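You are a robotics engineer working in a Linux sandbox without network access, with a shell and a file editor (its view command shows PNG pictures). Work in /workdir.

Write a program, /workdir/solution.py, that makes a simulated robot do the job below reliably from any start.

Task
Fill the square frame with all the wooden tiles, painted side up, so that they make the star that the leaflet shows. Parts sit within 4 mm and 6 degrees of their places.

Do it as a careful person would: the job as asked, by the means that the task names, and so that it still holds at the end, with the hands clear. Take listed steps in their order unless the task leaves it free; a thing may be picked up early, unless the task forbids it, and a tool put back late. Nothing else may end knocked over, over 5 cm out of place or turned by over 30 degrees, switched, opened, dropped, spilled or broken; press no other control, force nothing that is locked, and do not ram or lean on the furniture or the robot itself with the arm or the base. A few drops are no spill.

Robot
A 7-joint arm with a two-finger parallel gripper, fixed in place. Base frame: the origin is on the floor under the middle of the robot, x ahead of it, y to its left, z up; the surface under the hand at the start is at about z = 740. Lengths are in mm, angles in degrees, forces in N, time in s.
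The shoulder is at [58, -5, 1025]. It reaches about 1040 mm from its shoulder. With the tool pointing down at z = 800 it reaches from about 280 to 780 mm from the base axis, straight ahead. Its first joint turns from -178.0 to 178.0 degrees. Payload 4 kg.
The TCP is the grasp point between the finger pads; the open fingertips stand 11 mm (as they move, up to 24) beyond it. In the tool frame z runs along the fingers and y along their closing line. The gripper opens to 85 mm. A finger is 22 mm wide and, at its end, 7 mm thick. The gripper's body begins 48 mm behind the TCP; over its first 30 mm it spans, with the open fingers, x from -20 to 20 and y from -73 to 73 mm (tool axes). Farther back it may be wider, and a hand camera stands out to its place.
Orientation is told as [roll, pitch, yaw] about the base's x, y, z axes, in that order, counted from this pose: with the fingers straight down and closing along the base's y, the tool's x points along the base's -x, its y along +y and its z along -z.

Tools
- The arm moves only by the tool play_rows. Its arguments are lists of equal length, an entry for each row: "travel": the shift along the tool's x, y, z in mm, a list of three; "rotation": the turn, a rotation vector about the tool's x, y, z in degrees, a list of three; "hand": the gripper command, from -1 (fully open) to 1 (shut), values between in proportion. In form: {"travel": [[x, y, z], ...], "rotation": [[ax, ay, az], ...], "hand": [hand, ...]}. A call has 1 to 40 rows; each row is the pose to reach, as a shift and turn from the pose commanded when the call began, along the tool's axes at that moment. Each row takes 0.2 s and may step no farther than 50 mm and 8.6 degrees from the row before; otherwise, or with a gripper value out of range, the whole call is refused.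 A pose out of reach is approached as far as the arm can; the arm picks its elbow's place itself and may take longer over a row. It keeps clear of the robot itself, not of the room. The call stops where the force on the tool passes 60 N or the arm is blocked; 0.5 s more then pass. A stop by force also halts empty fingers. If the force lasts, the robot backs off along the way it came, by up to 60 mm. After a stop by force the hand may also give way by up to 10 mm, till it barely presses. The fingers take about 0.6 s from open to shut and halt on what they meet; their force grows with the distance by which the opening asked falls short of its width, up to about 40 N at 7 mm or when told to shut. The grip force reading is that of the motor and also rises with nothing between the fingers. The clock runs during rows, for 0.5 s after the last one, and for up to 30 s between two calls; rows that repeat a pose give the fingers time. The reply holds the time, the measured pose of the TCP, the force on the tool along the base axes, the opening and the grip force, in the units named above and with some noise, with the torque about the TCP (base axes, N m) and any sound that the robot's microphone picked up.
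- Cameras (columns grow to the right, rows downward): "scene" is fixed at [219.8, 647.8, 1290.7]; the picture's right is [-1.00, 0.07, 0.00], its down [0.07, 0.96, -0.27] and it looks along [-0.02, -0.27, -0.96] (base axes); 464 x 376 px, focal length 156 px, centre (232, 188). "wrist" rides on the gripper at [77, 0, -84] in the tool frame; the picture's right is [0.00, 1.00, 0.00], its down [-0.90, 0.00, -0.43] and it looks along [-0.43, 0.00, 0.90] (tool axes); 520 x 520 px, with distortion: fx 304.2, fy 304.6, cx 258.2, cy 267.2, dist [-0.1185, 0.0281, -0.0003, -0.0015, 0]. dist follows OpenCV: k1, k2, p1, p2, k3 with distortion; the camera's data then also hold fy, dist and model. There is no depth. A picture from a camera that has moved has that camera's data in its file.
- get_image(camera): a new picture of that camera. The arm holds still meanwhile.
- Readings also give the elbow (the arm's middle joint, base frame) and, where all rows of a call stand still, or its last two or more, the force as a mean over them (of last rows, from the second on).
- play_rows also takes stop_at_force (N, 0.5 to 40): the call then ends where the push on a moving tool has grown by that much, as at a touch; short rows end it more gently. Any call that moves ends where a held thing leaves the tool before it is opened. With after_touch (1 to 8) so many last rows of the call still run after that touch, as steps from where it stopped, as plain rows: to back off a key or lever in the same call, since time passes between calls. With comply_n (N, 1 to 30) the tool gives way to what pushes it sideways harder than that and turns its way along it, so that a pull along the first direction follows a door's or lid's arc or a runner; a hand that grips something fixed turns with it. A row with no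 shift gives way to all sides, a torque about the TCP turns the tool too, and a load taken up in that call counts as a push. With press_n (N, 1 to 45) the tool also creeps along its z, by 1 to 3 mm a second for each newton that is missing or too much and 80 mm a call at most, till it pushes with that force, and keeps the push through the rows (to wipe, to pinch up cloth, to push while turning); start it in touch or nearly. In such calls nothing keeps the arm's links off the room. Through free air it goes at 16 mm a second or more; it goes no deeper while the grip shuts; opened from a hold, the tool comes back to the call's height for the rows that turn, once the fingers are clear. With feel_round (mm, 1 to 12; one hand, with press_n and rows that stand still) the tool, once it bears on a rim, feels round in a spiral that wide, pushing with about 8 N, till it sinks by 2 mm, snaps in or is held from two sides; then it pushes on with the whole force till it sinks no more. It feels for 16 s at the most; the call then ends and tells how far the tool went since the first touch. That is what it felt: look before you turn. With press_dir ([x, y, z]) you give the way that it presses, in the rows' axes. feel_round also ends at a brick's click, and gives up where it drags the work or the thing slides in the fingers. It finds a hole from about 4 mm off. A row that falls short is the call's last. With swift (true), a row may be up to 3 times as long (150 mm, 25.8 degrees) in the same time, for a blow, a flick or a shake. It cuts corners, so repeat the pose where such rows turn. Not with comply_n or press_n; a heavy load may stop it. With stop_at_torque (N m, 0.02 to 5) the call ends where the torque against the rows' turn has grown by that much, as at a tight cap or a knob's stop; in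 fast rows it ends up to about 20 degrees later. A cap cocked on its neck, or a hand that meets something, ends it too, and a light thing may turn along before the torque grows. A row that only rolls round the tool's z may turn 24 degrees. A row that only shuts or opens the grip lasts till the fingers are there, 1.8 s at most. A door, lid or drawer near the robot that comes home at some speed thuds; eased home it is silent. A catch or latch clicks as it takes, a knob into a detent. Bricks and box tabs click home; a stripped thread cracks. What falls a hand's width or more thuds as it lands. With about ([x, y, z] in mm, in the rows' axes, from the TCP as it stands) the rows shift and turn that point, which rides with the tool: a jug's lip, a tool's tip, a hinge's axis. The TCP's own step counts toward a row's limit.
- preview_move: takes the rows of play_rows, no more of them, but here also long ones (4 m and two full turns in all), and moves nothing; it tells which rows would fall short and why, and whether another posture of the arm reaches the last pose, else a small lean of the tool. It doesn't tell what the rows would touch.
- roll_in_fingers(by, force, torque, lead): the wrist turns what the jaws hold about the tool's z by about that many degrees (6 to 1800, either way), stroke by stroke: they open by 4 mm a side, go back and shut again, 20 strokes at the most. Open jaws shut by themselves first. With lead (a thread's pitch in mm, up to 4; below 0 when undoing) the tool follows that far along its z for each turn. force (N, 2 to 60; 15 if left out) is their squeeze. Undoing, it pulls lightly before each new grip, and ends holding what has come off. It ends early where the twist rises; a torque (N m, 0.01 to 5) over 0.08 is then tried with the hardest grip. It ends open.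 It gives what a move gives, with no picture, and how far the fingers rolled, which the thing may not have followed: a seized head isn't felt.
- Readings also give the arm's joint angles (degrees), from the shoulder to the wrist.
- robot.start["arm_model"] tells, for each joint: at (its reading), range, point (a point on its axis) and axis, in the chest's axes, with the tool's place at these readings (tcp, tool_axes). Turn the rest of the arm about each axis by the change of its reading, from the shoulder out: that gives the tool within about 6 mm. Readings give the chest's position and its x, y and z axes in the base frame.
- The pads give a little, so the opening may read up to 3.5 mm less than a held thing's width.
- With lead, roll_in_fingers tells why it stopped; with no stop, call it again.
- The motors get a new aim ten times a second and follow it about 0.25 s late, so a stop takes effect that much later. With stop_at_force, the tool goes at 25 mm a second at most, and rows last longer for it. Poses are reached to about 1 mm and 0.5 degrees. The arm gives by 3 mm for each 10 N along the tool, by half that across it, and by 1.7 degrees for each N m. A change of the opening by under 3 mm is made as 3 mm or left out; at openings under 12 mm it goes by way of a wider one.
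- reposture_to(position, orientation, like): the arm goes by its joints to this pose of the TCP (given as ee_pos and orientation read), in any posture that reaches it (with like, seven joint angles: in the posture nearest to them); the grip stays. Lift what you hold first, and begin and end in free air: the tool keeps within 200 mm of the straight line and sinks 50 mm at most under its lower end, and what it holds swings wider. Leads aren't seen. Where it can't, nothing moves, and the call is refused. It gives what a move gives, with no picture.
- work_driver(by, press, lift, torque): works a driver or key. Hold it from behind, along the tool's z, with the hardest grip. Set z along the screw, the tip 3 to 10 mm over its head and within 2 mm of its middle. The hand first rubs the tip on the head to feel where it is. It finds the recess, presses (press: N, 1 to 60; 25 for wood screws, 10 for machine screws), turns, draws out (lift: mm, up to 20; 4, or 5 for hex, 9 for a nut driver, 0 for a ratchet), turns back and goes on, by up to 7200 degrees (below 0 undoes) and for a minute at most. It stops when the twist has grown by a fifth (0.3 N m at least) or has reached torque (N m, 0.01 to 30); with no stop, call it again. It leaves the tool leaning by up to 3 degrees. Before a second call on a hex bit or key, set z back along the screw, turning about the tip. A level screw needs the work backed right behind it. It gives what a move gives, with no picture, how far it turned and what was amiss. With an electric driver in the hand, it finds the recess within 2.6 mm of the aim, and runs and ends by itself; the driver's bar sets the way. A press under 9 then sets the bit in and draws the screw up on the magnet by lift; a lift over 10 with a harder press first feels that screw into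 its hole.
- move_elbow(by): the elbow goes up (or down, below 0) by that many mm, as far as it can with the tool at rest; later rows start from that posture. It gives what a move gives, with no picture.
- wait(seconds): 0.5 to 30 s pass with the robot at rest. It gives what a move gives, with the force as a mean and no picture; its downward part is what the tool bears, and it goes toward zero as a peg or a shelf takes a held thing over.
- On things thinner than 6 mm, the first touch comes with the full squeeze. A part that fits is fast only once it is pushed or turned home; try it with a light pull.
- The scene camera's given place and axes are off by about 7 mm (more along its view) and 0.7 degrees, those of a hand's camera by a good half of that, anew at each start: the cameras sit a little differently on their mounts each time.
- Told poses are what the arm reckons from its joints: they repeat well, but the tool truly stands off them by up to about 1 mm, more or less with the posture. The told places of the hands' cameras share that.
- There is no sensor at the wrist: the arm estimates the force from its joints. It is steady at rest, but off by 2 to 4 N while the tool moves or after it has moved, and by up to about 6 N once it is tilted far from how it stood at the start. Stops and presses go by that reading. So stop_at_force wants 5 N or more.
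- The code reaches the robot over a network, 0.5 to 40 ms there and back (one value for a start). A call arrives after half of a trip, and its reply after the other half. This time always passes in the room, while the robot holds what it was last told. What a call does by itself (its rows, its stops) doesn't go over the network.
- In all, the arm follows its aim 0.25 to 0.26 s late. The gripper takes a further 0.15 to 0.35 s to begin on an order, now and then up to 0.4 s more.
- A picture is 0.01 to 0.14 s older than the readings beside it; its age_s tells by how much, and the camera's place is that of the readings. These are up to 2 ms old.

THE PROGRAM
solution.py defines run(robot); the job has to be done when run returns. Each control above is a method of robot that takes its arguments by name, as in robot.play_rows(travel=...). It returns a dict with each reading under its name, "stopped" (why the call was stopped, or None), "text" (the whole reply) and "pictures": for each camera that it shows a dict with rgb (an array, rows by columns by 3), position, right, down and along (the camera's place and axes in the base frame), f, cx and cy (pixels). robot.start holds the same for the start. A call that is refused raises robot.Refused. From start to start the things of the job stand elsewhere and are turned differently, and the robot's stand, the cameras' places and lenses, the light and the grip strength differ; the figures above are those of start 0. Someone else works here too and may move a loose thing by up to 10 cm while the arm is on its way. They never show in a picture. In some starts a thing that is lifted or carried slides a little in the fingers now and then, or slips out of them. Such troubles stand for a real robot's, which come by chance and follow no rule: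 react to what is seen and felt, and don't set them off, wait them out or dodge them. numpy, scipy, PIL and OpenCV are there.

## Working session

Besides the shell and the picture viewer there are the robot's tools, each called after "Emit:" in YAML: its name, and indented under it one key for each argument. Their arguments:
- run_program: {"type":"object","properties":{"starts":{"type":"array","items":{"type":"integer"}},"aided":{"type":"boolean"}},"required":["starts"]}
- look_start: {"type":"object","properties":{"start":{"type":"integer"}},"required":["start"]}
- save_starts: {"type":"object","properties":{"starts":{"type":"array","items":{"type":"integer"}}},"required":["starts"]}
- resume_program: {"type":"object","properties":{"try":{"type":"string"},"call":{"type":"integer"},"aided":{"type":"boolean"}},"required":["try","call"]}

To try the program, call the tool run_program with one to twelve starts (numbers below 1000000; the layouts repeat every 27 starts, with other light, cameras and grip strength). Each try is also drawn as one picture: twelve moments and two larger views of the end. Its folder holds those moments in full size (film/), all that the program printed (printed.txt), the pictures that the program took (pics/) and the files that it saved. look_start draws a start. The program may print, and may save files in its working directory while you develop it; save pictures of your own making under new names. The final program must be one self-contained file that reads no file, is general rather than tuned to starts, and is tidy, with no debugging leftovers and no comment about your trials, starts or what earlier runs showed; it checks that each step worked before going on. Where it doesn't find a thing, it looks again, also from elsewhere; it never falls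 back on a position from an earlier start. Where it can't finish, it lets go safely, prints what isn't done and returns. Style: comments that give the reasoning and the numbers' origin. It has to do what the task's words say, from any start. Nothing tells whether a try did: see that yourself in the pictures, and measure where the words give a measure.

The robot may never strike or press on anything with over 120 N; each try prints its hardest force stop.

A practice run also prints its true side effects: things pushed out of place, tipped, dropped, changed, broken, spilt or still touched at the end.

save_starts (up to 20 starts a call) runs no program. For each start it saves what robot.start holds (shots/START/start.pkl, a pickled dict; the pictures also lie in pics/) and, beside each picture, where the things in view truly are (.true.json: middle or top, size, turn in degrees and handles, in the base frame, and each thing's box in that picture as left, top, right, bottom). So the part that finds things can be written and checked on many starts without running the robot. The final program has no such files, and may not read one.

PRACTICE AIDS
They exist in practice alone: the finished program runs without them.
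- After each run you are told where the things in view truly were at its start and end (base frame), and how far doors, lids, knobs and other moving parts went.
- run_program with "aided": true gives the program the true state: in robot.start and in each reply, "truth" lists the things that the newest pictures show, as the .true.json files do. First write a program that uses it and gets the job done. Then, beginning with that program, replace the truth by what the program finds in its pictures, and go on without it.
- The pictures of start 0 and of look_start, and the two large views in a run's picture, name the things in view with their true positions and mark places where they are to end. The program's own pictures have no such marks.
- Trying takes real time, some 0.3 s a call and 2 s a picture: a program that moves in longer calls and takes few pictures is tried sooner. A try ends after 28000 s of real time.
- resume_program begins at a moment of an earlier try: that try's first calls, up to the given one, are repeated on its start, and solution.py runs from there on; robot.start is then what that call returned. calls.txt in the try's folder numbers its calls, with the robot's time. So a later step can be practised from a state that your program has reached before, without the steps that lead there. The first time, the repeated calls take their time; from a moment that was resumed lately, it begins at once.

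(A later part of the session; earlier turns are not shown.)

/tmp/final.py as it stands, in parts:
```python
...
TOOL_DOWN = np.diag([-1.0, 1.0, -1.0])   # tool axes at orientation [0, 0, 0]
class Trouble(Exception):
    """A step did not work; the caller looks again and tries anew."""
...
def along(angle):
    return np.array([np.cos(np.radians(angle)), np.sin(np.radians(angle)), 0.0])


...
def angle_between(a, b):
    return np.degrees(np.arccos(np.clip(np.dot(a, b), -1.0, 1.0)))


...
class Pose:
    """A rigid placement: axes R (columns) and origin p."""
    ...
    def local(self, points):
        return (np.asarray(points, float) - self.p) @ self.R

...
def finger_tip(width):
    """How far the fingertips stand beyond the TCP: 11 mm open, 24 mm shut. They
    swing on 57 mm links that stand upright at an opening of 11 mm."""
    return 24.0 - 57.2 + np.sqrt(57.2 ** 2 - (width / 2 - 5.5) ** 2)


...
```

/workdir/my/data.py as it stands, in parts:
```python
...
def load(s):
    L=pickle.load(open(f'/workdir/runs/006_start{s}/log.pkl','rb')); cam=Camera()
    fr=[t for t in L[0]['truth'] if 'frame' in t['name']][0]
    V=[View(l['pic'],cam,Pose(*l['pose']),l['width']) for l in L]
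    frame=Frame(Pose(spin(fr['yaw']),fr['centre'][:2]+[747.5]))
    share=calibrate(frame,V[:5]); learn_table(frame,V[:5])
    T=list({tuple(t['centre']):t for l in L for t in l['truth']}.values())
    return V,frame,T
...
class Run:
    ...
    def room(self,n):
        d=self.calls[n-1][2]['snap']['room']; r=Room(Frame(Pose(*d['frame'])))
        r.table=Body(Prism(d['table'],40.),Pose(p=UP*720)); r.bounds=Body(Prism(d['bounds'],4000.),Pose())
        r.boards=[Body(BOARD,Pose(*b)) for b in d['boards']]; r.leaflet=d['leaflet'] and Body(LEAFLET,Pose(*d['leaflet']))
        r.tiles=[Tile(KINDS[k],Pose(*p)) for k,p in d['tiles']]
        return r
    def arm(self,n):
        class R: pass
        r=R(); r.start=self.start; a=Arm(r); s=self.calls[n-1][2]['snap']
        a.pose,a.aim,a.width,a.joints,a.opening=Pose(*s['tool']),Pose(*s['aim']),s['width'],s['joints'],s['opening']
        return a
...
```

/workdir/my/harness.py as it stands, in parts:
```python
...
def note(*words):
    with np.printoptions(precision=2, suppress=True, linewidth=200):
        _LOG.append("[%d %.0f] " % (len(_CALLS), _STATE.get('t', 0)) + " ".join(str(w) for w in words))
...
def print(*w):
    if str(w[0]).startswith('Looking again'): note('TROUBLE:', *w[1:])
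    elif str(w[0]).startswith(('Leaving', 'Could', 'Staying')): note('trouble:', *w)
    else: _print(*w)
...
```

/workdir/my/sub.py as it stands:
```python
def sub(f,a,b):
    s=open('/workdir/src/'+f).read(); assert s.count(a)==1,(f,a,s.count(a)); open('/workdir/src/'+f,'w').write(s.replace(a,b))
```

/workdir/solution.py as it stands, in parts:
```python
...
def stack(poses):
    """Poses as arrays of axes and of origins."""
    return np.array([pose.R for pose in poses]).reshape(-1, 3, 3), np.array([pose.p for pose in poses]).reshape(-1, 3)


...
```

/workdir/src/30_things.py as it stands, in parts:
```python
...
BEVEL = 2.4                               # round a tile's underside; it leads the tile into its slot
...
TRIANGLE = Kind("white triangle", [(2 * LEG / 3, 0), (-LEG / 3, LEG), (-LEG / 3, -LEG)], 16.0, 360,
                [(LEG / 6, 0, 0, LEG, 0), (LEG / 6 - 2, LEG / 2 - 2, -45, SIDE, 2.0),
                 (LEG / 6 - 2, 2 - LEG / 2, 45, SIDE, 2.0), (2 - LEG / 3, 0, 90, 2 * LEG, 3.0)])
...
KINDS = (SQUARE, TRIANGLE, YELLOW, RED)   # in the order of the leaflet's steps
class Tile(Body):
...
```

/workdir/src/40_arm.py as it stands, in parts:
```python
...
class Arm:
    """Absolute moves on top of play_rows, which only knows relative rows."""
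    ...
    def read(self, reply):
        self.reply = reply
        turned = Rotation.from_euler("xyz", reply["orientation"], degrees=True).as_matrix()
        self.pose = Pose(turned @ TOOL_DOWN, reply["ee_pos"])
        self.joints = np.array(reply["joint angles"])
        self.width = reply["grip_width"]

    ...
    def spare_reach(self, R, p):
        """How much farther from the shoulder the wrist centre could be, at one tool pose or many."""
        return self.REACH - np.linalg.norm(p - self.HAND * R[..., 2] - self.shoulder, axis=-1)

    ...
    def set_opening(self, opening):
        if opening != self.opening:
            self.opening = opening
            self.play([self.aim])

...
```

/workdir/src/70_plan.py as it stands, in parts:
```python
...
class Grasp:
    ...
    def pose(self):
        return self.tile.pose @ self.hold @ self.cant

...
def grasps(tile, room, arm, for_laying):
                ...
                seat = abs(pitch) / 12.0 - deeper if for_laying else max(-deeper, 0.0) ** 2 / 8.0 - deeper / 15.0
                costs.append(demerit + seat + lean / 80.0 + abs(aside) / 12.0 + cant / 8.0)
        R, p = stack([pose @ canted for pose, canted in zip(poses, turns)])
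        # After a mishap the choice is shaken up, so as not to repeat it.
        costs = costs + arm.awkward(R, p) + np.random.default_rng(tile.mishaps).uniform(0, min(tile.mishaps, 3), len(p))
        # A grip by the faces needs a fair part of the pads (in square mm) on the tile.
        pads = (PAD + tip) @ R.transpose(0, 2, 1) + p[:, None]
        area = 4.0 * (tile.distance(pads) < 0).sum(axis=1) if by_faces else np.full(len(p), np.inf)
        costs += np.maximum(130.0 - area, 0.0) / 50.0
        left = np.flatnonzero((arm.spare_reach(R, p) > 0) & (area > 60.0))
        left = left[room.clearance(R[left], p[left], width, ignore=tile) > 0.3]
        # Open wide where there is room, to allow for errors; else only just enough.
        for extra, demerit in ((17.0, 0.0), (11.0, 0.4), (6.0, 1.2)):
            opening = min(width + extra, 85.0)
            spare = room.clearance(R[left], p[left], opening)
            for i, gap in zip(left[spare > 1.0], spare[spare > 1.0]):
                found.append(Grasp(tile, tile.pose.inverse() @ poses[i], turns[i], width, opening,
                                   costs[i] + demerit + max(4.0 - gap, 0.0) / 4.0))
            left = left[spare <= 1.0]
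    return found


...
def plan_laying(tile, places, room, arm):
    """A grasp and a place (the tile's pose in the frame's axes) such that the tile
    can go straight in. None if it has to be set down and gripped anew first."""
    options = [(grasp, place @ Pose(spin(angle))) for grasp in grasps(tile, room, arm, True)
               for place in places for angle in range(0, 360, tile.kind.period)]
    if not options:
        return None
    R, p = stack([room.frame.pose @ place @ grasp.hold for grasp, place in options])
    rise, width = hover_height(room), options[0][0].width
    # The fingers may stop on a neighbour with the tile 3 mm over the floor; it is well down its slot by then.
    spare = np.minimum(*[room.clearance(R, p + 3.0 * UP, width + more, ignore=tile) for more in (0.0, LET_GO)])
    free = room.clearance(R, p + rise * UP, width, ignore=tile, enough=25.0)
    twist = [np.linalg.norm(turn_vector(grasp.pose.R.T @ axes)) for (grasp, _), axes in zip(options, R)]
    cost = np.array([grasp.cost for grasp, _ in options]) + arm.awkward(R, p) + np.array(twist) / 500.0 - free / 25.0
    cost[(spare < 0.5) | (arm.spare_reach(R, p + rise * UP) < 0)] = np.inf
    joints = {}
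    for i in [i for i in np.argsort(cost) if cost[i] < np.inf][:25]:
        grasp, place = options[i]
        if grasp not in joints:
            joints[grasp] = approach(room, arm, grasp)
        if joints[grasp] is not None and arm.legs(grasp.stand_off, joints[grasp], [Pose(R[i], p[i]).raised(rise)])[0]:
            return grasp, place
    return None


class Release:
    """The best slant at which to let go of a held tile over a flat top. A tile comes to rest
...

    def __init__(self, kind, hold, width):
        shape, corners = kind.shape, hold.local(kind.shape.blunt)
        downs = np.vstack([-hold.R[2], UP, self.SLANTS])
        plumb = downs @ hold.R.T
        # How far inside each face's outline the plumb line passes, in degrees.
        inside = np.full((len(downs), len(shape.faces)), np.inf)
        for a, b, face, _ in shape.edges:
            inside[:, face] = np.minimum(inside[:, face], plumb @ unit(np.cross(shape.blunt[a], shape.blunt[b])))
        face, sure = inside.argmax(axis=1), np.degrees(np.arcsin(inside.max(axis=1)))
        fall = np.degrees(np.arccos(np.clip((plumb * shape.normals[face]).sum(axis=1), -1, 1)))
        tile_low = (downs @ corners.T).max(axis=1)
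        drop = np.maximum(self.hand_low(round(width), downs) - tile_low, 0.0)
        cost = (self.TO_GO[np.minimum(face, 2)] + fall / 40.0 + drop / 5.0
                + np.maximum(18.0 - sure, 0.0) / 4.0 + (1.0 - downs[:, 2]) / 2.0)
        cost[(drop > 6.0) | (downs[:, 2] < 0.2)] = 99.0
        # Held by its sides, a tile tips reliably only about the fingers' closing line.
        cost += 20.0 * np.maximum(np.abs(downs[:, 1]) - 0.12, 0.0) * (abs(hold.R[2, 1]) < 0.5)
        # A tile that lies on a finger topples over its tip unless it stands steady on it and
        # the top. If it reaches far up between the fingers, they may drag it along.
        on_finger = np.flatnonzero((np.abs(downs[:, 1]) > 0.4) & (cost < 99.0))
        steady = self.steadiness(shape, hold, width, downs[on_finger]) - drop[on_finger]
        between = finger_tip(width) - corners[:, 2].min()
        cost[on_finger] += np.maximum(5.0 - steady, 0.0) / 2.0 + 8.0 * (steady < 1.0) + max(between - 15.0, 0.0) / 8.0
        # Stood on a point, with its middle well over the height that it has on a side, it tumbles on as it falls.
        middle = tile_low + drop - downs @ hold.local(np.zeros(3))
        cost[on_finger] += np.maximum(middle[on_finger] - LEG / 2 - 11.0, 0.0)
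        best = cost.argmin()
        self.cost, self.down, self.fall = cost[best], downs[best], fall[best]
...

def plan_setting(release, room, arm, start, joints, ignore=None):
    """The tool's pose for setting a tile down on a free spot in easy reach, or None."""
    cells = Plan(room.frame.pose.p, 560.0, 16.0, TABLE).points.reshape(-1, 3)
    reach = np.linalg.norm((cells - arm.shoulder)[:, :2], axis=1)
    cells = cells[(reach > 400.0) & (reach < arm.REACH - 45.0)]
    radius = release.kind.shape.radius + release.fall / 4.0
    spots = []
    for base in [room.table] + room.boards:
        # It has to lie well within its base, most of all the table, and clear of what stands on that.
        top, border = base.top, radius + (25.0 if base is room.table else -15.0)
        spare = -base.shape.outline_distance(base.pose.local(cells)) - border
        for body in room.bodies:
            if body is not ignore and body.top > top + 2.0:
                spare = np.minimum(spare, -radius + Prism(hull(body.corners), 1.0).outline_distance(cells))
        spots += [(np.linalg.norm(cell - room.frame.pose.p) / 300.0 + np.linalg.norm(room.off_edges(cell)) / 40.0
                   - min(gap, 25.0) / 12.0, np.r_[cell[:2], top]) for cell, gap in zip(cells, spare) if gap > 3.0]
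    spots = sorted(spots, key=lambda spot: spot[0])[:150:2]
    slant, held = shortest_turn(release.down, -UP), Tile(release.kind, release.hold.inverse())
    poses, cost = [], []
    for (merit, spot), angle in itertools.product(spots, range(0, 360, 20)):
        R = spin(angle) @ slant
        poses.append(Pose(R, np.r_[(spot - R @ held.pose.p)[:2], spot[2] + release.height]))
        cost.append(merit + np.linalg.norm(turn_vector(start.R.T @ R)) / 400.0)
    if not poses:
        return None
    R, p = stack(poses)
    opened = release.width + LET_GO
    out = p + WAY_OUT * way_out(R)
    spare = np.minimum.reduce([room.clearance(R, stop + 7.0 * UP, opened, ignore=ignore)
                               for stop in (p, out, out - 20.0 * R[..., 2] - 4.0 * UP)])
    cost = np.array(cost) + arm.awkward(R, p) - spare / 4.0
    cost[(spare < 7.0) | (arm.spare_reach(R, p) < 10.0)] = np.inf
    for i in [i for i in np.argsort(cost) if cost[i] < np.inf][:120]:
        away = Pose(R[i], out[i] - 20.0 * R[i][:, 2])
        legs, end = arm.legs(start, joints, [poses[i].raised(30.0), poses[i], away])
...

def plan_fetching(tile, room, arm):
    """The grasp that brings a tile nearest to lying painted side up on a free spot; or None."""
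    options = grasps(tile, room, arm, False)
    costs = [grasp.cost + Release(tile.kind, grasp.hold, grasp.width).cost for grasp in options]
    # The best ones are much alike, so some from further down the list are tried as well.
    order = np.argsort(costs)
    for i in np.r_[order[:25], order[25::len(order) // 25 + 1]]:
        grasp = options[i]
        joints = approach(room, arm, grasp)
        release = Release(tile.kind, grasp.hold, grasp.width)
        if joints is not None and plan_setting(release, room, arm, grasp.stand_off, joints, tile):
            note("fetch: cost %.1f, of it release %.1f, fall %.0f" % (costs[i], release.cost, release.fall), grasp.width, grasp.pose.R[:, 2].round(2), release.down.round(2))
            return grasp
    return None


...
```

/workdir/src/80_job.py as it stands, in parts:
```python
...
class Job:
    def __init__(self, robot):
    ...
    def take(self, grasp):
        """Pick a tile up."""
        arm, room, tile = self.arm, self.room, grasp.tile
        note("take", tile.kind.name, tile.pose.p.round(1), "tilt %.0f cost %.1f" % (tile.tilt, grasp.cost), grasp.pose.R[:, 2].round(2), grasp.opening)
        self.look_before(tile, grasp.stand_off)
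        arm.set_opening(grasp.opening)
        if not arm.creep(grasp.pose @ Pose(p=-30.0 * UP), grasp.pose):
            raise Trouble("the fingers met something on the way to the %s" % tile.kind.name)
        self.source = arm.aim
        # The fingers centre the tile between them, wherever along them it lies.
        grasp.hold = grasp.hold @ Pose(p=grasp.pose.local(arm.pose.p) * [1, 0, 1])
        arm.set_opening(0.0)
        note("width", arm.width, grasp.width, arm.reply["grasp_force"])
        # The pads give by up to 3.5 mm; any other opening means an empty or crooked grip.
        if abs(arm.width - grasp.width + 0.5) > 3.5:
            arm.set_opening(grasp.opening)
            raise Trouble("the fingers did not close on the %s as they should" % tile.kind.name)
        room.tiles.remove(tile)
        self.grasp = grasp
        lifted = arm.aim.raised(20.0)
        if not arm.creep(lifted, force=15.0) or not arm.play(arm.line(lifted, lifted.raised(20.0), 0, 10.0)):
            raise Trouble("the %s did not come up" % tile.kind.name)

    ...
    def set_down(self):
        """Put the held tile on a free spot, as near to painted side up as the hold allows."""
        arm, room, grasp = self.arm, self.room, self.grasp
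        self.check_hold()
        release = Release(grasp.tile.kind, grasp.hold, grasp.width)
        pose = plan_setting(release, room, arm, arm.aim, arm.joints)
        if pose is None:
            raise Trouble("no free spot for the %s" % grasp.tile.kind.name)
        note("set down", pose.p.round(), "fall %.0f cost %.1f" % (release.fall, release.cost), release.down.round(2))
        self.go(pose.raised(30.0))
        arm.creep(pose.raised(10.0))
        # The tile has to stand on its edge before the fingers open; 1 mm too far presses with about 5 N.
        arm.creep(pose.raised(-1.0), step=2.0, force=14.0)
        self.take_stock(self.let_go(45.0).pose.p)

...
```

View /tmp/a.png

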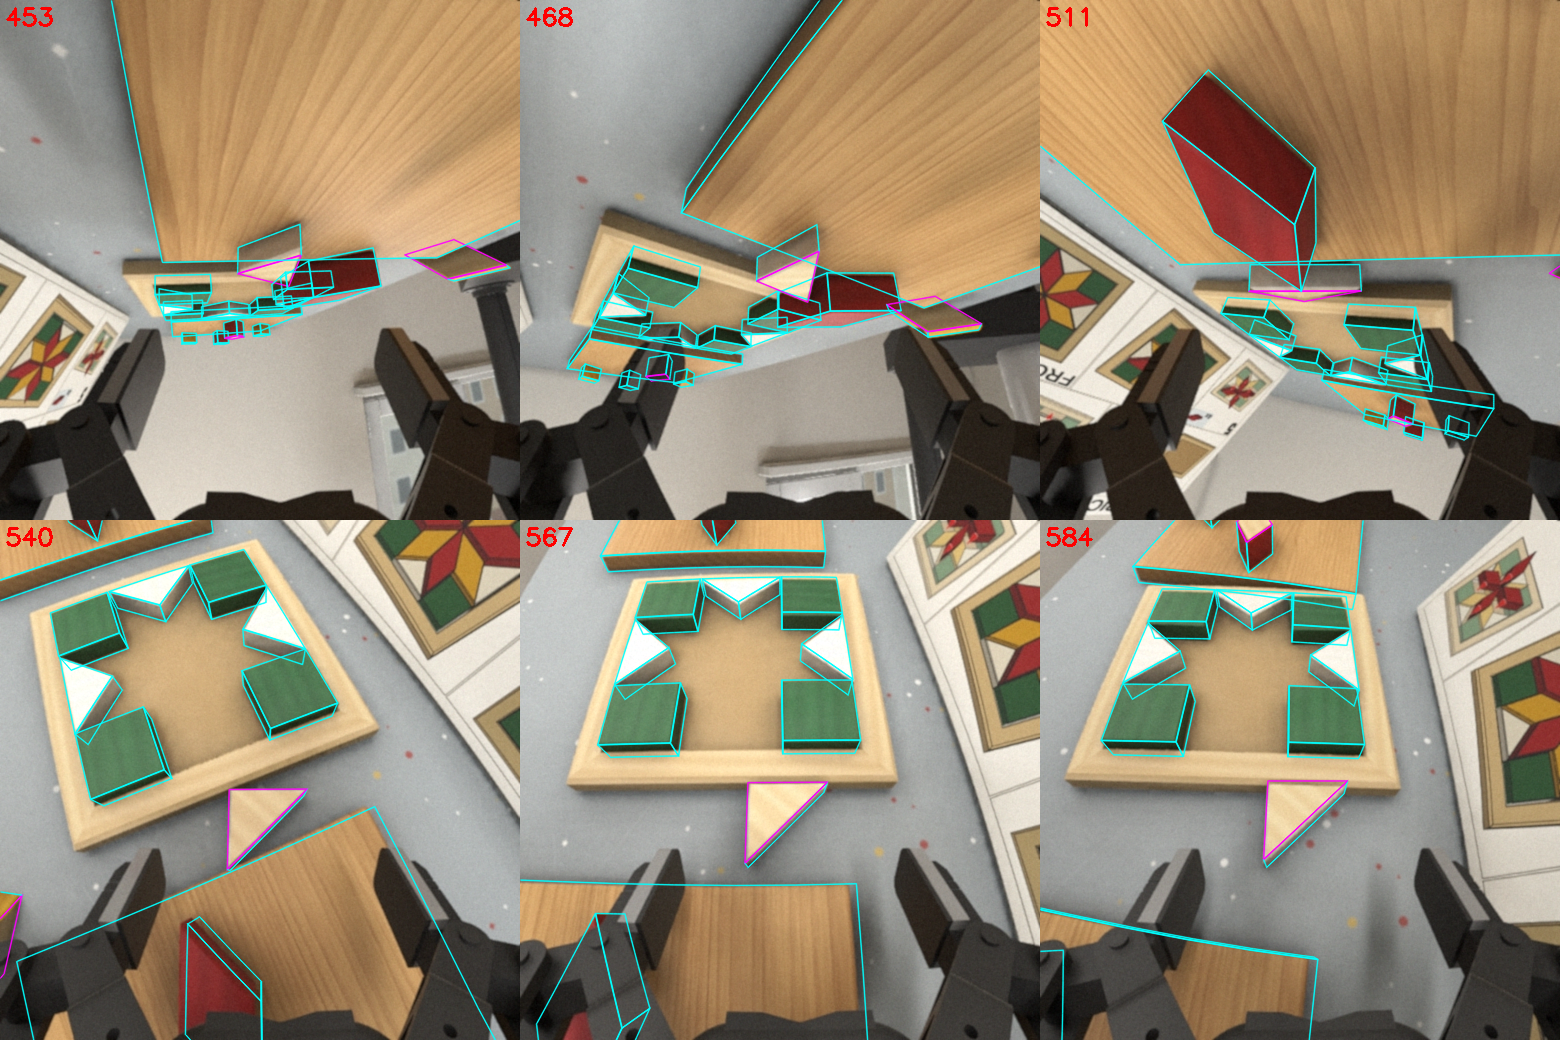

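```bash
cd /workdir && cat > /tmp/t.py <<'EOF'
exec(open('/workdir/my/data.py').read())
import re,os
rows=[]
for d in sorted(glob.glob('/workdir/runs/03[0-5]_start*')+glob.glob('/workdir/runs/02[34]_start*')):
    if not os.path.exists(d+'/calls.pkl'): continue
    L=open(d+'/log.txt').read().split('\n'); calls=None; take=None
    for l in L:
        if ' take ' in l: take=l
        if ' width ' in l and take and 'triangle' in take:
            w,W=map(float,l.split()[3:5]); n=int(take[1:].split()[0]); m=int(l[1:].split()[0])
            if W<20: continue
            if calls is None: calls=pickle.load(open(d+'/calls.pkl','rb'))[1]
            k=[i for i in range(n,m) if calls[i][0]=='get_image'][-1]
            s=calls[k][2]['snap']; c=calls[m-2][2]
            tool=Pose(Rotation.from_euler('xyz',c['orientation'],degrees=True).as_matrix()@TOOL_DOWN,c['ee_pos'])
            T=min([Tile(TRIANGLE,Pose(*p)) for kk,p in s['room']['tiles'] if kk==1],key=lambda t:np.linalg.norm(t.pose.p-tool.p))
            g=max([g for g in TRIANGLE.grips if abs(g[2]-W)<.1],key=lambda g:abs((T.pose.R@g[1])@tool.R[:,1]))
            up=T.pose.R[:,2]*np.sign(T.pose.R[2,2])
            q=tool.local(T.pose(g[0])+up*(8-1.0-2.4*(T.tilt>90)))
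            rows.append((W,T.tilt,angle_between(-up,tool.R[:,2]),finger_tip(W)-q[2],q[0],abs(w-W+.5)<3.5,w,d[-12:],n))
for W in (32.5,46,65):
    R=[r for r in rows if abs(r[0]-W)<1]
    print(W,len(R),'upright ok',sum(r[5] for r in R if r[2]<16),'of',sum(r[2]<16 for r in R))
    for r in sorted(R,key=lambda r:r[3]):
        if r[2]>=16 or W>40: print('  tilt %3.0f pitch %2.0f in %.1f x %5.1f'%r[1:5],'ok ' if r[5] else 'BAD',r[6],r[7],r[8])
EOF
python3 /tmp/t.py
```

```text
32.5 286 upright ok 219 of 222
  tilt 175 pitch 48 in -1.2 x   1.4 BAD 0.0 035_start530 451
  tilt 180 pitch 42 in -0.5 x  -2.4 BAD 9.2 035_start530 644
  tilt 180 pitch 60 in -0.3 x  -3.2 BAD 0.0 033_start520 520
  tilt   0 pitch 54 in 0.9 x  -5.1 BAD 1.7 034_start525 112
  tilt 180 pitch 24 in 0.9 x  -4.6 ok  32.4 034_start520 274
  tilt   0 pitch 54 in 1.0 x  -5.9 BAD 24.4 034_start525 127
  tilt   0 pitch 60 in 1.1 x   0.5 BAD 10.8 034_start527 139
  tilt   0 pitch 48 in 1.1 x  -4.1 BAD 0.0 033_start522 213
  tilt   0 pitch 48 in 1.2 x  -4.8 BAD 0.0 034_start525 97
  tilt 180 pitch 36 in 1.3 x  -2.6 ok  32.3 034_start526 342
  tilt 180 pitch 36 in 1.5 x  -1.5 ok  32.8 033_start521 302
  tilt 180 pitch 36 in 1.6 x  -1.7 BAD 0.0 035_start530 465
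  tilt 180 pitch 48 in 1.7 x  -1.2 ok  32.6 033_start221 414
  tilt   0 pitch 60 in 1.7 x   0.4 BAD 0.0 034_start527 154
  tilt   0 pitch 48 in 1.7 x  -5.2 BAD 14.4 035_start524 164
  tilt 180 pitch 48 in 1.8 x   3.4 ok  32.3 024_start313 231
  tilt 180 pitch 54 in 2.0 x  -1.1 ok  32.4 034_start523 362
  tilt   0 pitch 42 in 2.0 x  -3.6 ok  32.5 035_start527 180
  tilt   0 pitch 48 in 2.0 x  -5.3 ok  32.3 035_start524 178
  tilt   0 pitch 48 in 2.2 x  -4.4 BAD 0.0 035_start528 164
  tilt 180 pitch 48 in 2.4 x  -1.8 ok  32.6 035_start528 351
  tilt   0 pitch 48 in 2.5 x  -4.2 ok  32.4 033_start520 275
  tilt   0 pitch 42 in 2.5 x  -4.9 ok  32.3 035_start528 146
  tilt   0 pitch 48 in 2.6 x  -3.9 BAD 0.0 035_start527 165
  tilt   0 pitch 48 in 2.6 x  -0.1 ok  32.5 034_start525 142
  tilt   0 pitch 48 in 2.6 x  -5.2 ok  32.3 033_start221 199
  tilt   0 pitch 54 in 2.7 x   4.5 ok  32.3 033_start521 111
  tilt  25 pitch 60 in 2.8 x  -3.9 BAD 23.0 034_start524 104
  tilt 180 pitch 42 in 2.9 x   3.2 ok  32.5 035_start530 810
  tilt   0 pitch 54 in 3.0 x   4.5 ok  32.5 035_start530 117
  tilt 180 pitch 36 in 3.0 x   0.9 ok  32.8 035_start520 310
  tilt 180 pitch 48 in 3.2 x  -0.5 ok  32.5 035_start527 430
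  tilt   0 pitch 36 in 3.6 x  -8.7 ok  32.4 024_start317 200
  tilt   0 pitch 36 in 3.6 x  -3.1 ok  32.3 035_start529 162
  tilt   0 pitch 36 in 3.7 x  -3.6 ok  32.3 035_start528 179
  tilt 180 pitch 48 in 4.0 x   1.0 ok  32.4 035_start520 333
  tilt 180 pitch 54 in 4.1 x  -0.3 ok  32.8 034_start525 326
  tilt 180 pitch 42 in 4.3 x   0.1 ok  32.8 033_start520 539
  tilt   0 pitch 19 in 4.3 x   4.4 BAD 0.0 023_start302 175
  tilt 180 pitch 36 in 4.4 x   0.7 ok  32.8 035_start529 371
  tilt 180 pitch 54 in 4.6 x   3.4 ok  32.3 035_start524 354
  tilt 180 pitch 42 in 4.8 x   2.9 ok  32.4 033_start523 337
  tilt 180 pitch 48 in 4.9 x   3.3 ok  32.4 034_start523 321
  tilt 180 pitch 36 in 5.2 x  -3.8 ok  32.6 035_start524 411
  tilt 155 pitch 36 in 5.4 x   2.9 ok  32.4 034_start520 300
  tilt  25 pitch 66 in 5.4 x   1.1 ok  32.3 035_start524 135
  tilt 180 pitch 54 in 5.6 x   3.9 ok  32.3 035_start524 381
  tilt  25 pitch 66 in 5.7 x   0.6 ok  32.6 033_start524 100
  tilt  25 pitch 36 in 6.1 x   2.9 ok  32.8 035_start529 410
  tilt 180 pitch 48 in 6.2 x   4.7 ok  32.3 035_start529 312
  tilt  24 pitch 36 in 6.5 x   3.3 ok  32.6 024_start313 167
  tilt   0 pitch 30 in 6.7 x  -3.7 ok  32.7 034_start523 286
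  tilt   0 pitch 24 in 7.3 x   2.4 ok  32.8 035_start520 126
  tilt  20 pitch 24 in 7.3 x   1.9 ok  32.4 023_start303 144
  tilt  24 pitch 18 in 7.4 x   1.7 ok  32.4 024_start319 142
  tilt   0 pitch 30 in 7.4 x  -2.8 ok  32.4 033_start523 302
  tilt   0 pitch 18 in 7.4 x  -2.6 ok  32.8 034_start526 139
  tilt   0 pitch 24 in 7.5 x  -2.9 ok  32.3 023_start307 153
  tilt   0 pitch 24 in 7.7 x  -3.8 ok  32.3 030_start428 156
  tilt   0 pitch 18 in 7.8 x   1.5 ok  32.7 034_start523 251
  tilt   1 pitch 24 in 7.9 x   2.5 ok  32.8 033_start520 479
  tilt   0 pitch 18 in 8.0 x   2.3 ok  32.3 023_start307 118
  tilt   0 pitch 18 in 8.0 x   1.3 ok  32.4 033_start523 267
  tilt   0 pitch 18 in 8.8 x  -1.8 ok  32.8 023_start206 142
46 20 upright ok 6 of 6
  tilt  27 pitch 84 in -3.6 x  -0.0 BAD 0.0 033_start520 132
  tilt 180 pitch 42 in -1.6 x  -3.6 BAD 0.0 035_start530 538
  tilt 180 pitch 42 in -1.6 x   5.7 BAD 7.5 035_start530 599
  tilt 176 pitch 54 in 0.1 x   1.9 BAD 29.2 035_start530 582
  tilt 177 pitch 18 in 0.2 x  -5.6 BAD 0.0 035_start530 759
  tilt 180 pitch 48 in 0.2 x   1.9 BAD 24.8 035_start530 565
  tilt   0 pitch 48 in 0.4 x  -0.1 ok  46.0 033_start520 101
  tilt   0 pitch 54 in 1.5 x   3.7 ok  45.9 033_start221 379
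  tilt   0 pitch 48 in 1.5 x   1.5 ok  46.0 034_start520 81
  tilt   0 pitch 48 in 2.5 x  -4.6 ok  45.9 033_start522 256
  tilt   0 pitch 42 in 2.5 x  -4.5 ok  45.9 033_start522 227
  tilt   0 pitch 30 in 2.9 x  -2.7 ok  46.1 023_start302 204
  tilt   0 pitch 30 in 4.0 x  -8.0 BAD 34.0 024_start317 184
  tilt 180 pitch 48 in 4.8 x   6.9 ok  45.9 033_start522 530
  tilt   0 pitch  0 in 7.5 x  -4.9 ok  45.9 033_start522 495
  tilt   0 pitch  0 in 7.8 x   0.7 ok  46.1 030_start424 182
  tilt   0 pitch  0 in 8.2 x   4.8 ok  45.9 030_start494 188
  tilt   0 pitch  0 in 8.4 x   0.1 ok  46.0 030_start316 138
  tilt   0 pitch  0 in 8.4 x  -5.3 ok  46.0 023_start306 149
  tilt   0 pitch  0 in 8.6 x  -4.7 ok  45.9 030_start494 203
65 4 upright ok 0 of 0
  tilt 159 pitch 48 in -1.6 x  -9.0 BAD 0.0 035_start530 508
  tilt  39 pitch 78 in -1.0 x   2.0 BAD 0.0 034_start524 118
  tilt  27 pitch 54 in 0.6 x  -5.4 BAD 3.5 034_start524 147
  tilt 159 pitch 54 in 1.3 x   2.4 BAD 0.0 035_start530 523
```

```bash
cd /workdir && cat > /tmp/t2.py <<'EOF'
exec(open('/workdir/my/data.py').read())
for name,c in (('035_start530',212),('035_start520',61),('035_start524',39),('035_start524',362),('035_start527',325)):
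    r=Run(name); n=[p for p in r.pics if p<=c][-1]; room=r.room(n); arm=r.arm(n); s=r.calls[n-1][2]['snap']
    k,hold,w,_=s['grasp']; rel=Release(KINDS[k],Pose(*hold),w)
    print(name,n,arm.joints,arm.pose.R[:,2],arm.pose.R[:,0],'down',rel.down,'cost %.1f fall %.0f'%(rel.cost,rel.fall))
    L=Arm.legs; st=[]
    def legs(self,start,joints,stops):
        o=L(self,start,joints,stops); st.append((len(stops),bool(o[0]),o[1])); return o
    Arm.legs=legs; t0=time.time(); p=plan_setting(rel,room,arm,arm.aim,arm.joints); Arm.legs=L
    print('  ',p and p.p, len(st),sum(x[1] for x in st if x[0]==3),sum(x[0]==2 for x in st),'%.1f s'%(time.time()-t0))
    print('  ',[x[2].round().tolist() for x in st if x[1]][:3])
EOF
python3 /tmp/t2.py
```

```text
035_start530 212 [62.2 65.2 28.2 63.5 21.1 71.2 63.8] [ 0.36 -0.65 -0.67] [-0.33  0.58 -0.74] down [-0.96  0.    0.29] cost 4.4 fall 59
   [581.09 155.84 786.74] 2 1 1 0.1 s
   [[-13.0, 65.0, 11.0, 116.0, 78.0, -83.0, -1.0], [39.0, 44.0, 40.0, 81.0, 149.0, -65.0, -142.0]]
035_start520 61 [-45.6  84.7 -68.3 102.8 -21.7 -36.   93.3] [ 0.83  0.25 -0.5 ] [0.48 0.15 0.86] down [-0.87 -0.    0.5 ] cost 0.3 fall 0
   [297.69 368.35 761.15] 8 1 1 0.2 s
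   [[-28.0, 83.0, -59.0, 131.0, -12.0, -5.0, 116.0], [69.0, 31.0, 18.0, 105.0, -14.0, 45.0, 28.0]]
035_start524 39 [  67.1   67.3   71.5  129.6 -139.9   50.   -86.1] [ 0.74  0.04 -0.67] [-0.67 -0.03 -0.74] down [ 0.71 -0.    0.7 ] cost 0.2 fall 2
   [245.7  626.75 781.58] 4 3 1 0.2 s
   [[117.0, 58.0, 33.0, 86.0, -150.0, -36.0, -104.0], [122.0, 56.0, 45.0, 105.0, -137.0, -5.0, -104.0], [60.0, 73.0, 27.0, 43.0, -66.0, 94.0, -55.0]]
035_start524 362 [  37.5   54.6  -25.1  104.5 -101.5   26.7  -21.4] [-0.28  0.76 -0.58] [ 0.2  -0.55 -0.81] down [-0.96  0.    0.29] cost 3.5 fall 53
   None 16 8 0 0.2 s
   [[6.0, 73.0, 34.0, 116.0, -132.0, 101.0, 163.0], [11.0, 73.0, 34.0, 115.0, -137.0, 98.0, 159.0], [5.0, 73.0, 33.0, 113.0, -132.0, 98.0, 161.0]]
035_start527 325 [59.1 49.  -0.8 93.6 50.6 59.1 44. ] [ 0.5  -0.44 -0.75] [-0.57  0.49 -0.67] down [-0.97  0.    0.25] cost 5.3 fall 62
   None 5 1 0 0.2 s
   [[125.0, 69.0, -10.0, 127.0, 92.0, 85.0, 165.0]]
```

```bash
cd /workdir && cat > /tmp/e.py <<'EOF'
exec(open('/workdir/my/sub.py').read())
sub('70_plan.py', """        costs += np.maximum(130.0 - area, 0.0) / 50.0
        left = np.flatnonzero((arm.spare_reach(R, p) > 0) & (area > 60.0))
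""", """        costs += np.maximum(130.0 - area, 0.0) / 50.0
        # A triangle bears on one pad with an edge only, and is squeezed out unless that reaches well in.
        bite = np.full(len(p), np.inf)
        if kind is TRIANGLE and not by_faces and not for_laying:
            edge = tile.pose(middle) + upper * (kind.height / 2 - BEVEL * (normal[2] < 0))
            across, _, inward = np.einsum("ni,nij->jn", edge - p, R)
            bite = np.minimum(tip[2] - inward, 11.0 - np.abs(across))
        costs += np.maximum(6.0 - bite, 0.0) / 2.0
        left = np.flatnonzero((arm.spare_reach(R, p) > 0) & (area > 60.0) & (bite > 3.5))
""")
sub('70_plan.py', """    spots = sorted(spots, key=lambda spot: spot[0])[:150:2]
""", """    # The best spots lie close together, and a hand that leans far may have no room at any of them.
    spots.sort(key=lambda spot: spot[0])
    spots = spots[:150:2] + spots[150::len(spots) // 100 + 1]
""")
sub('80_job.py', """        arm.set_opening(0.0)
        note("width", arm.width, grasp.width, arm.reply["grasp_force"])
        # The pads give by up to 3.5 mm; any other opening means an empty or crooked grip.
        if abs(arm.width - grasp.width + 0.5) > 3.5:
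            arm.set_opening(grasp.opening)
            raise Trouble("the fingers did not close on the %s as they should" % tile.kind.name)
""", """        # 8 mm short gives the full force, but won't shove a tile far if it slides out of the grip.
        for opening in (grasp.width - 8.0, 0.0):
            arm.set_opening(opening)
            note("width", arm.width, grasp.width, arm.reply["grasp_force"])
            # The pads give by up to 3.5 mm; any other opening means an empty or crooked grip.
            if abs(arm.width - grasp.width + 0.5) > 3.5:
                arm.set_opening(grasp.opening)
                raise Trouble("the fingers did not close on the %s as they should" % tile.kind.name)
""")
EOF
python3 /tmp/e.py; python3 /tmp/t2.py | grep -v '\[\['; python3 - <<'EOF'
import pickle
s,c=pickle.load(open('/workdir/runs/030_start316/calls.pkl','rb'))
for i in range(40,60): print(i+1,c[i][0],len(c[i][1].get('hand',[])),c[i][1].get('hand',[None])[-1],c[i][2].get('grip_width'),c[i][2].get('grasp_force'),c[i][2].get('t'))
EOF
```

```text
035_start530 212 [62.2 65.2 28.2 63.5 21.1 71.2 63.8] [ 0.36 -0.65 -0.67] [-0.33  0.58 -0.74] down [-0.96  0.    0.29] cost 4.4 fall 59
   [581.09 155.84 786.74] 2 1 1 0.1 s
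035_start520 61 [-45.6  84.7 -68.3 102.8 -21.7 -36.   93.3] [ 0.83  0.25 -0.5 ] [0.48 0.15 0.86] down [-0.87 -0.    0.5 ] cost 0.3 fall 0
   [297.69 368.35 761.15] 8 1 1 0.2 s
035_start524 39 [  67.1   67.3   71.5  129.6 -139.9   50.   -86.1] [ 0.74  0.04 -0.67] [-0.67 -0.03 -0.74] down [ 0.71 -0.    0.7 ] cost 0.2 fall 2
   [245.7  626.75 781.58] 4 3 1 0.2 s
035_start524 362 [  37.5   54.6  -25.1  104.5 -101.5   26.7  -21.4] [-0.28  0.76 -0.58] [ 0.2  -0.55 -0.81] down [-0.96  0.    0.29] cost 3.5 fall 53
   None 16 8 0 0.2 s
035_start527 325 [59.1 49.  -0.8 93.6 50.6 59.1 44. ] [ 0.5  -0.44 -0.75] [-0.57  0.49 -0.67] down [-0.97  0.    0.25] cost 5.3 fall 62
   None 5 1 0 0.2 s
41 play_rows 8 1.0 46.3 33.6 101.5
42 get_image 0 None None None None
43 play_rows 5 1.0 46.3 33.9 103.3
44 play_rows 12 1.0 46.3 33.6 106.2
45 play_rows 1 -0.25411764705882356 53.3 0.1 107.4
46 play_rows 8 -0.25411764705882356 53.3 0.0 109.5
47 play_rows 1 -1.0 85.3 0.0 110.8
48 get_image 0 None None None None
49 play_rows 9 -1.0 85.3 0.1 113.5
50 get_image 0 None None None None
51 play_rows 1 -0.48235294117647065 63.2 0.1 114.8
52 play_rows 14 -0.48235294117647065 63.2 0.0 118.2
53 play_rows 1 1.0 46.3 33.8 119.8
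54 play_rows 5 1.0 46.3 33.6 121.3
55 play_rows 2 1.0 46.3 33.6 122.2
56 play_rows 9 1.0 46.3 32.9 124.6
57 get_image 0 None None None None
58 play_rows 8 1.0 46.3 33.3 127.0
59 play_rows 12 1.0 46.3 33.7 130.0
60 play_rows 1 -0.25411764705882356 53.3 0.0 131.6
```

```bash
cd /workdir && cat > /tmp/t3.py <<'EOF'
exec(open('/workdir/my/data.py').read())
import inspect
src=open('/workdir/src/70_plan.py').read()
a=src.index('def plan_setting'); b=src.index('def plan_fetching')
f=src[a:b].replace("    spots = spots[:150:2]","    print('spots',len(spots),len(cells))\n    spots = spots[:150:2]").replace("    for i in [i for i in np.argsort(cost)","    print('poses',len(p),'clear',(spare>=7).sum(),'reach',(arm.spare_reach(R,p)>=10).sum(),'both',np.isfinite(cost).sum(),np.percentile(spare,[50,75,90,99]))\n    for i in [i for i in np.argsort(cost)")
exec(f)
for name,c in (('035_start530',212),('035_start524',362),('035_start527',325)):
    r=Run(name); n=[p for p in r.pics if p<=c][-1]; room=r.room(n); arm=r.arm(n); s=r.calls[n-1][2]['snap']
    k,hold,w,_=s['grasp']; rel=Release(KINDS[k],Pose(*hold),w)
    p=plan_setting(rel,room,arm,arm.aim,arm.joints); print(name,p and p.p)
EOF
python3 /tmp/t3.py
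```

```text
spots 28 1319
poses 252 clear 6 reach 138 both 6 [-19.    -6.78  -2.2    8.  ]
035_start530 [581.09 155.84 786.74]
spots 23 1159
poses 216 clear 26 reach 97 both 16 [-15.27  -1.58   8.     8.  ]
035_start524 None
spots 27 1398
poses 252 clear 10 reach 130 both 5 [-15.58  -5.71   0.89   9.91]
035_start527 None
```

```bash
cd /workdir && cat > /tmp/e.py <<'EOF'
exec(open('/workdir/my/sub.py').read())
sub('70_plan.py', """    # The best spots lie close together, and a hand that leans far may have no room at any of them.
    spots.sort(key=lambda spot: spot[0])
    spots = spots[:150:2] + spots[150::len(spots) // 100 + 1]
""", """    spots = sorted(spots, key=lambda spot: spot[0])[:150:len(spots) // 100 + 1]
""")
sub('70_plan.py', "itertools.product(spots, range(0, 360, 20))", "itertools.product(spots, range(0, 360, 12))")
sub('70_plan.py', """    def __init__(self, kind, hold, width):
        shape, corners""", """    def __init__(self, kind, hold, width, most_lean=78.0):
        shape, corners""")
sub('70_plan.py', "cost[(drop > 6.0) | (downs[:, 2] < 0.2)] = 99.0", "cost[(drop > 6.0) | (downs[:, 2] < along(most_lean)[0])] = 99.0")
sub('80_job.py', """        release = Release(grasp.tile.kind, grasp.hold, grasp.width)
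        pose = plan_setting(release, room, arm, arm.aim, arm.joints)
        if pose is None:
            raise Trouble("no free spot for the %s" % grasp.tile.kind.name)
""", """        for most_lean in (78.0, 62.0, 45.0):   # the farther the hand leans, the fewer spots have room for it
            release = Release(grasp.tile.kind, grasp.hold, grasp.width, most_lean)
            pose = release.cost < 99.0 and plan_setting(release, room, arm, arm.aim, arm.joints)
            if pose:
                break
        else:
            raise Trouble("no free spot for the %s" % grasp.tile.kind.name)
""")
EOF
python3 /tmp/e.py; grep -n "SLANTS = " -A2 src/70_plan.py; cat > /tmp/t3.py <<'EOF'
exec(open('/workdir/my/data.py').read())
for name,c in (('035_start530',212),('035_start530',239),('035_start530',266),('035_start520',61),('035_start524',39),('035_start524',362),('035_start524',389),('035_start527',325)):
    r=Run(name); n=[p for p in r.pics if p<=c][-1]; room=r.room(n); arm=r.arm(n); s=r.calls[n-1][2]['snap']
    k,hold,w,_=s['grasp']
    for lean in (78,62,45):
        rel=Release(KINDS[k],Pose(*hold),w,lean); t0=time.time()
        p=plan_setting(rel,room,arm,arm.aim,arm.joints); print(name,c,lean,'cost %.1f fall %.0f'%(rel.cost,rel.fall),rel.down,p and p.p,'%.1f s'%(time.time()-t0))
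        if p: break
EOF
python3 /tmp/t3.py
```

```text
159:    SLANTS = np.array([turn(along(angle) * lean) @ UP
160-                       for angle in range(0, 360, 15) for lean in np.arange(3.0, 79.0, 2.5)])
161-    TO_GO = np.array([14.0, 0.0, 7.5])   # the work left if it lands on its back, its underside, a side
035_start530 212 78 cost 4.4 fall 59 [-0.96  0.    0.29] [581.09 155.84 786.74] 0.3 s
035_start530 239 78 cost 4.3 fall 59 [-0.96  0.    0.29] None 0.3 s
035_start530 239 62 cost 7.7 fall 1 [-0.68  0.    0.73] [578.98 255.23 796.3 ] 0.3 s
035_start530 266 78 cost 4.4 fall 59 [-0.96  0.    0.29] [581.08 155.82 786.74] 0.3 s
035_start520 61 78 cost 0.3 fall 0 [-0.87 -0.    0.5 ] [312.47 352.18 761.15] 0.6 s
035_start524 39 78 cost 0.2 fall 2 [ 0.71 -0.    0.7 ] [245.3  625.75 781.58] 0.4 s
035_start524 362 78 cost 3.5 fall 53 [-0.96  0.    0.29] None 0.4 s
035_start524 362 62 cost 6.2 fall 66 [-0.87  0.    0.49] [680.5  121.3  776.28] 0.1 s
035_start524 389 78 cost 3.4 fall 53 [-0.96  0.    0.29] None 0.4 s
035_start524 389 62 cost 6.2 fall 66 [-0.87  0.    0.49] [680.46 121.19 776.34] 0.1 s
035_start527 325 78 cost 5.3 fall 62 [-0.97  0.    0.25] [532.89 254.11 791.25] 0.3 s
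```

```bash
cd /workdir && cat > /tmp/e.py <<'EOF'
exec(open('/workdir/my/sub.py').read())
sub('70_plan.py', "along(most_lean)[0])] = 99.0", "along(most_lean)[0])] = np.inf")
sub('70_plan.py', "& (cost < 99.0))", "& (cost < np.inf))")
sub('70_plan.py', """    if not poses:
        return None
    R, p = stack(poses)
    opened""", """    if not poses or release.cost == np.inf:
        return None
    R, p = stack(poses)
    opened""")
sub('80_job.py', "pose = release.cost < 99.0 and plan_setting(", "pose = plan_setting(")
EOF
python3 /tmp/e.py; grep -n '99' src/*.py; cat src/*.py my/exp_back.py my/harness.py > solution.py; python3 my/lint.py solution.py | head
```

```text
src/65_tiles.py:174:    if share < 0.8 or abs(tile.pose.R[2, 2]) < 0.999:
run undefined {'time', 'traceback', 'pickle'}
once: ['__matmul__', '__getattr__'] []
attrs never read set()
```

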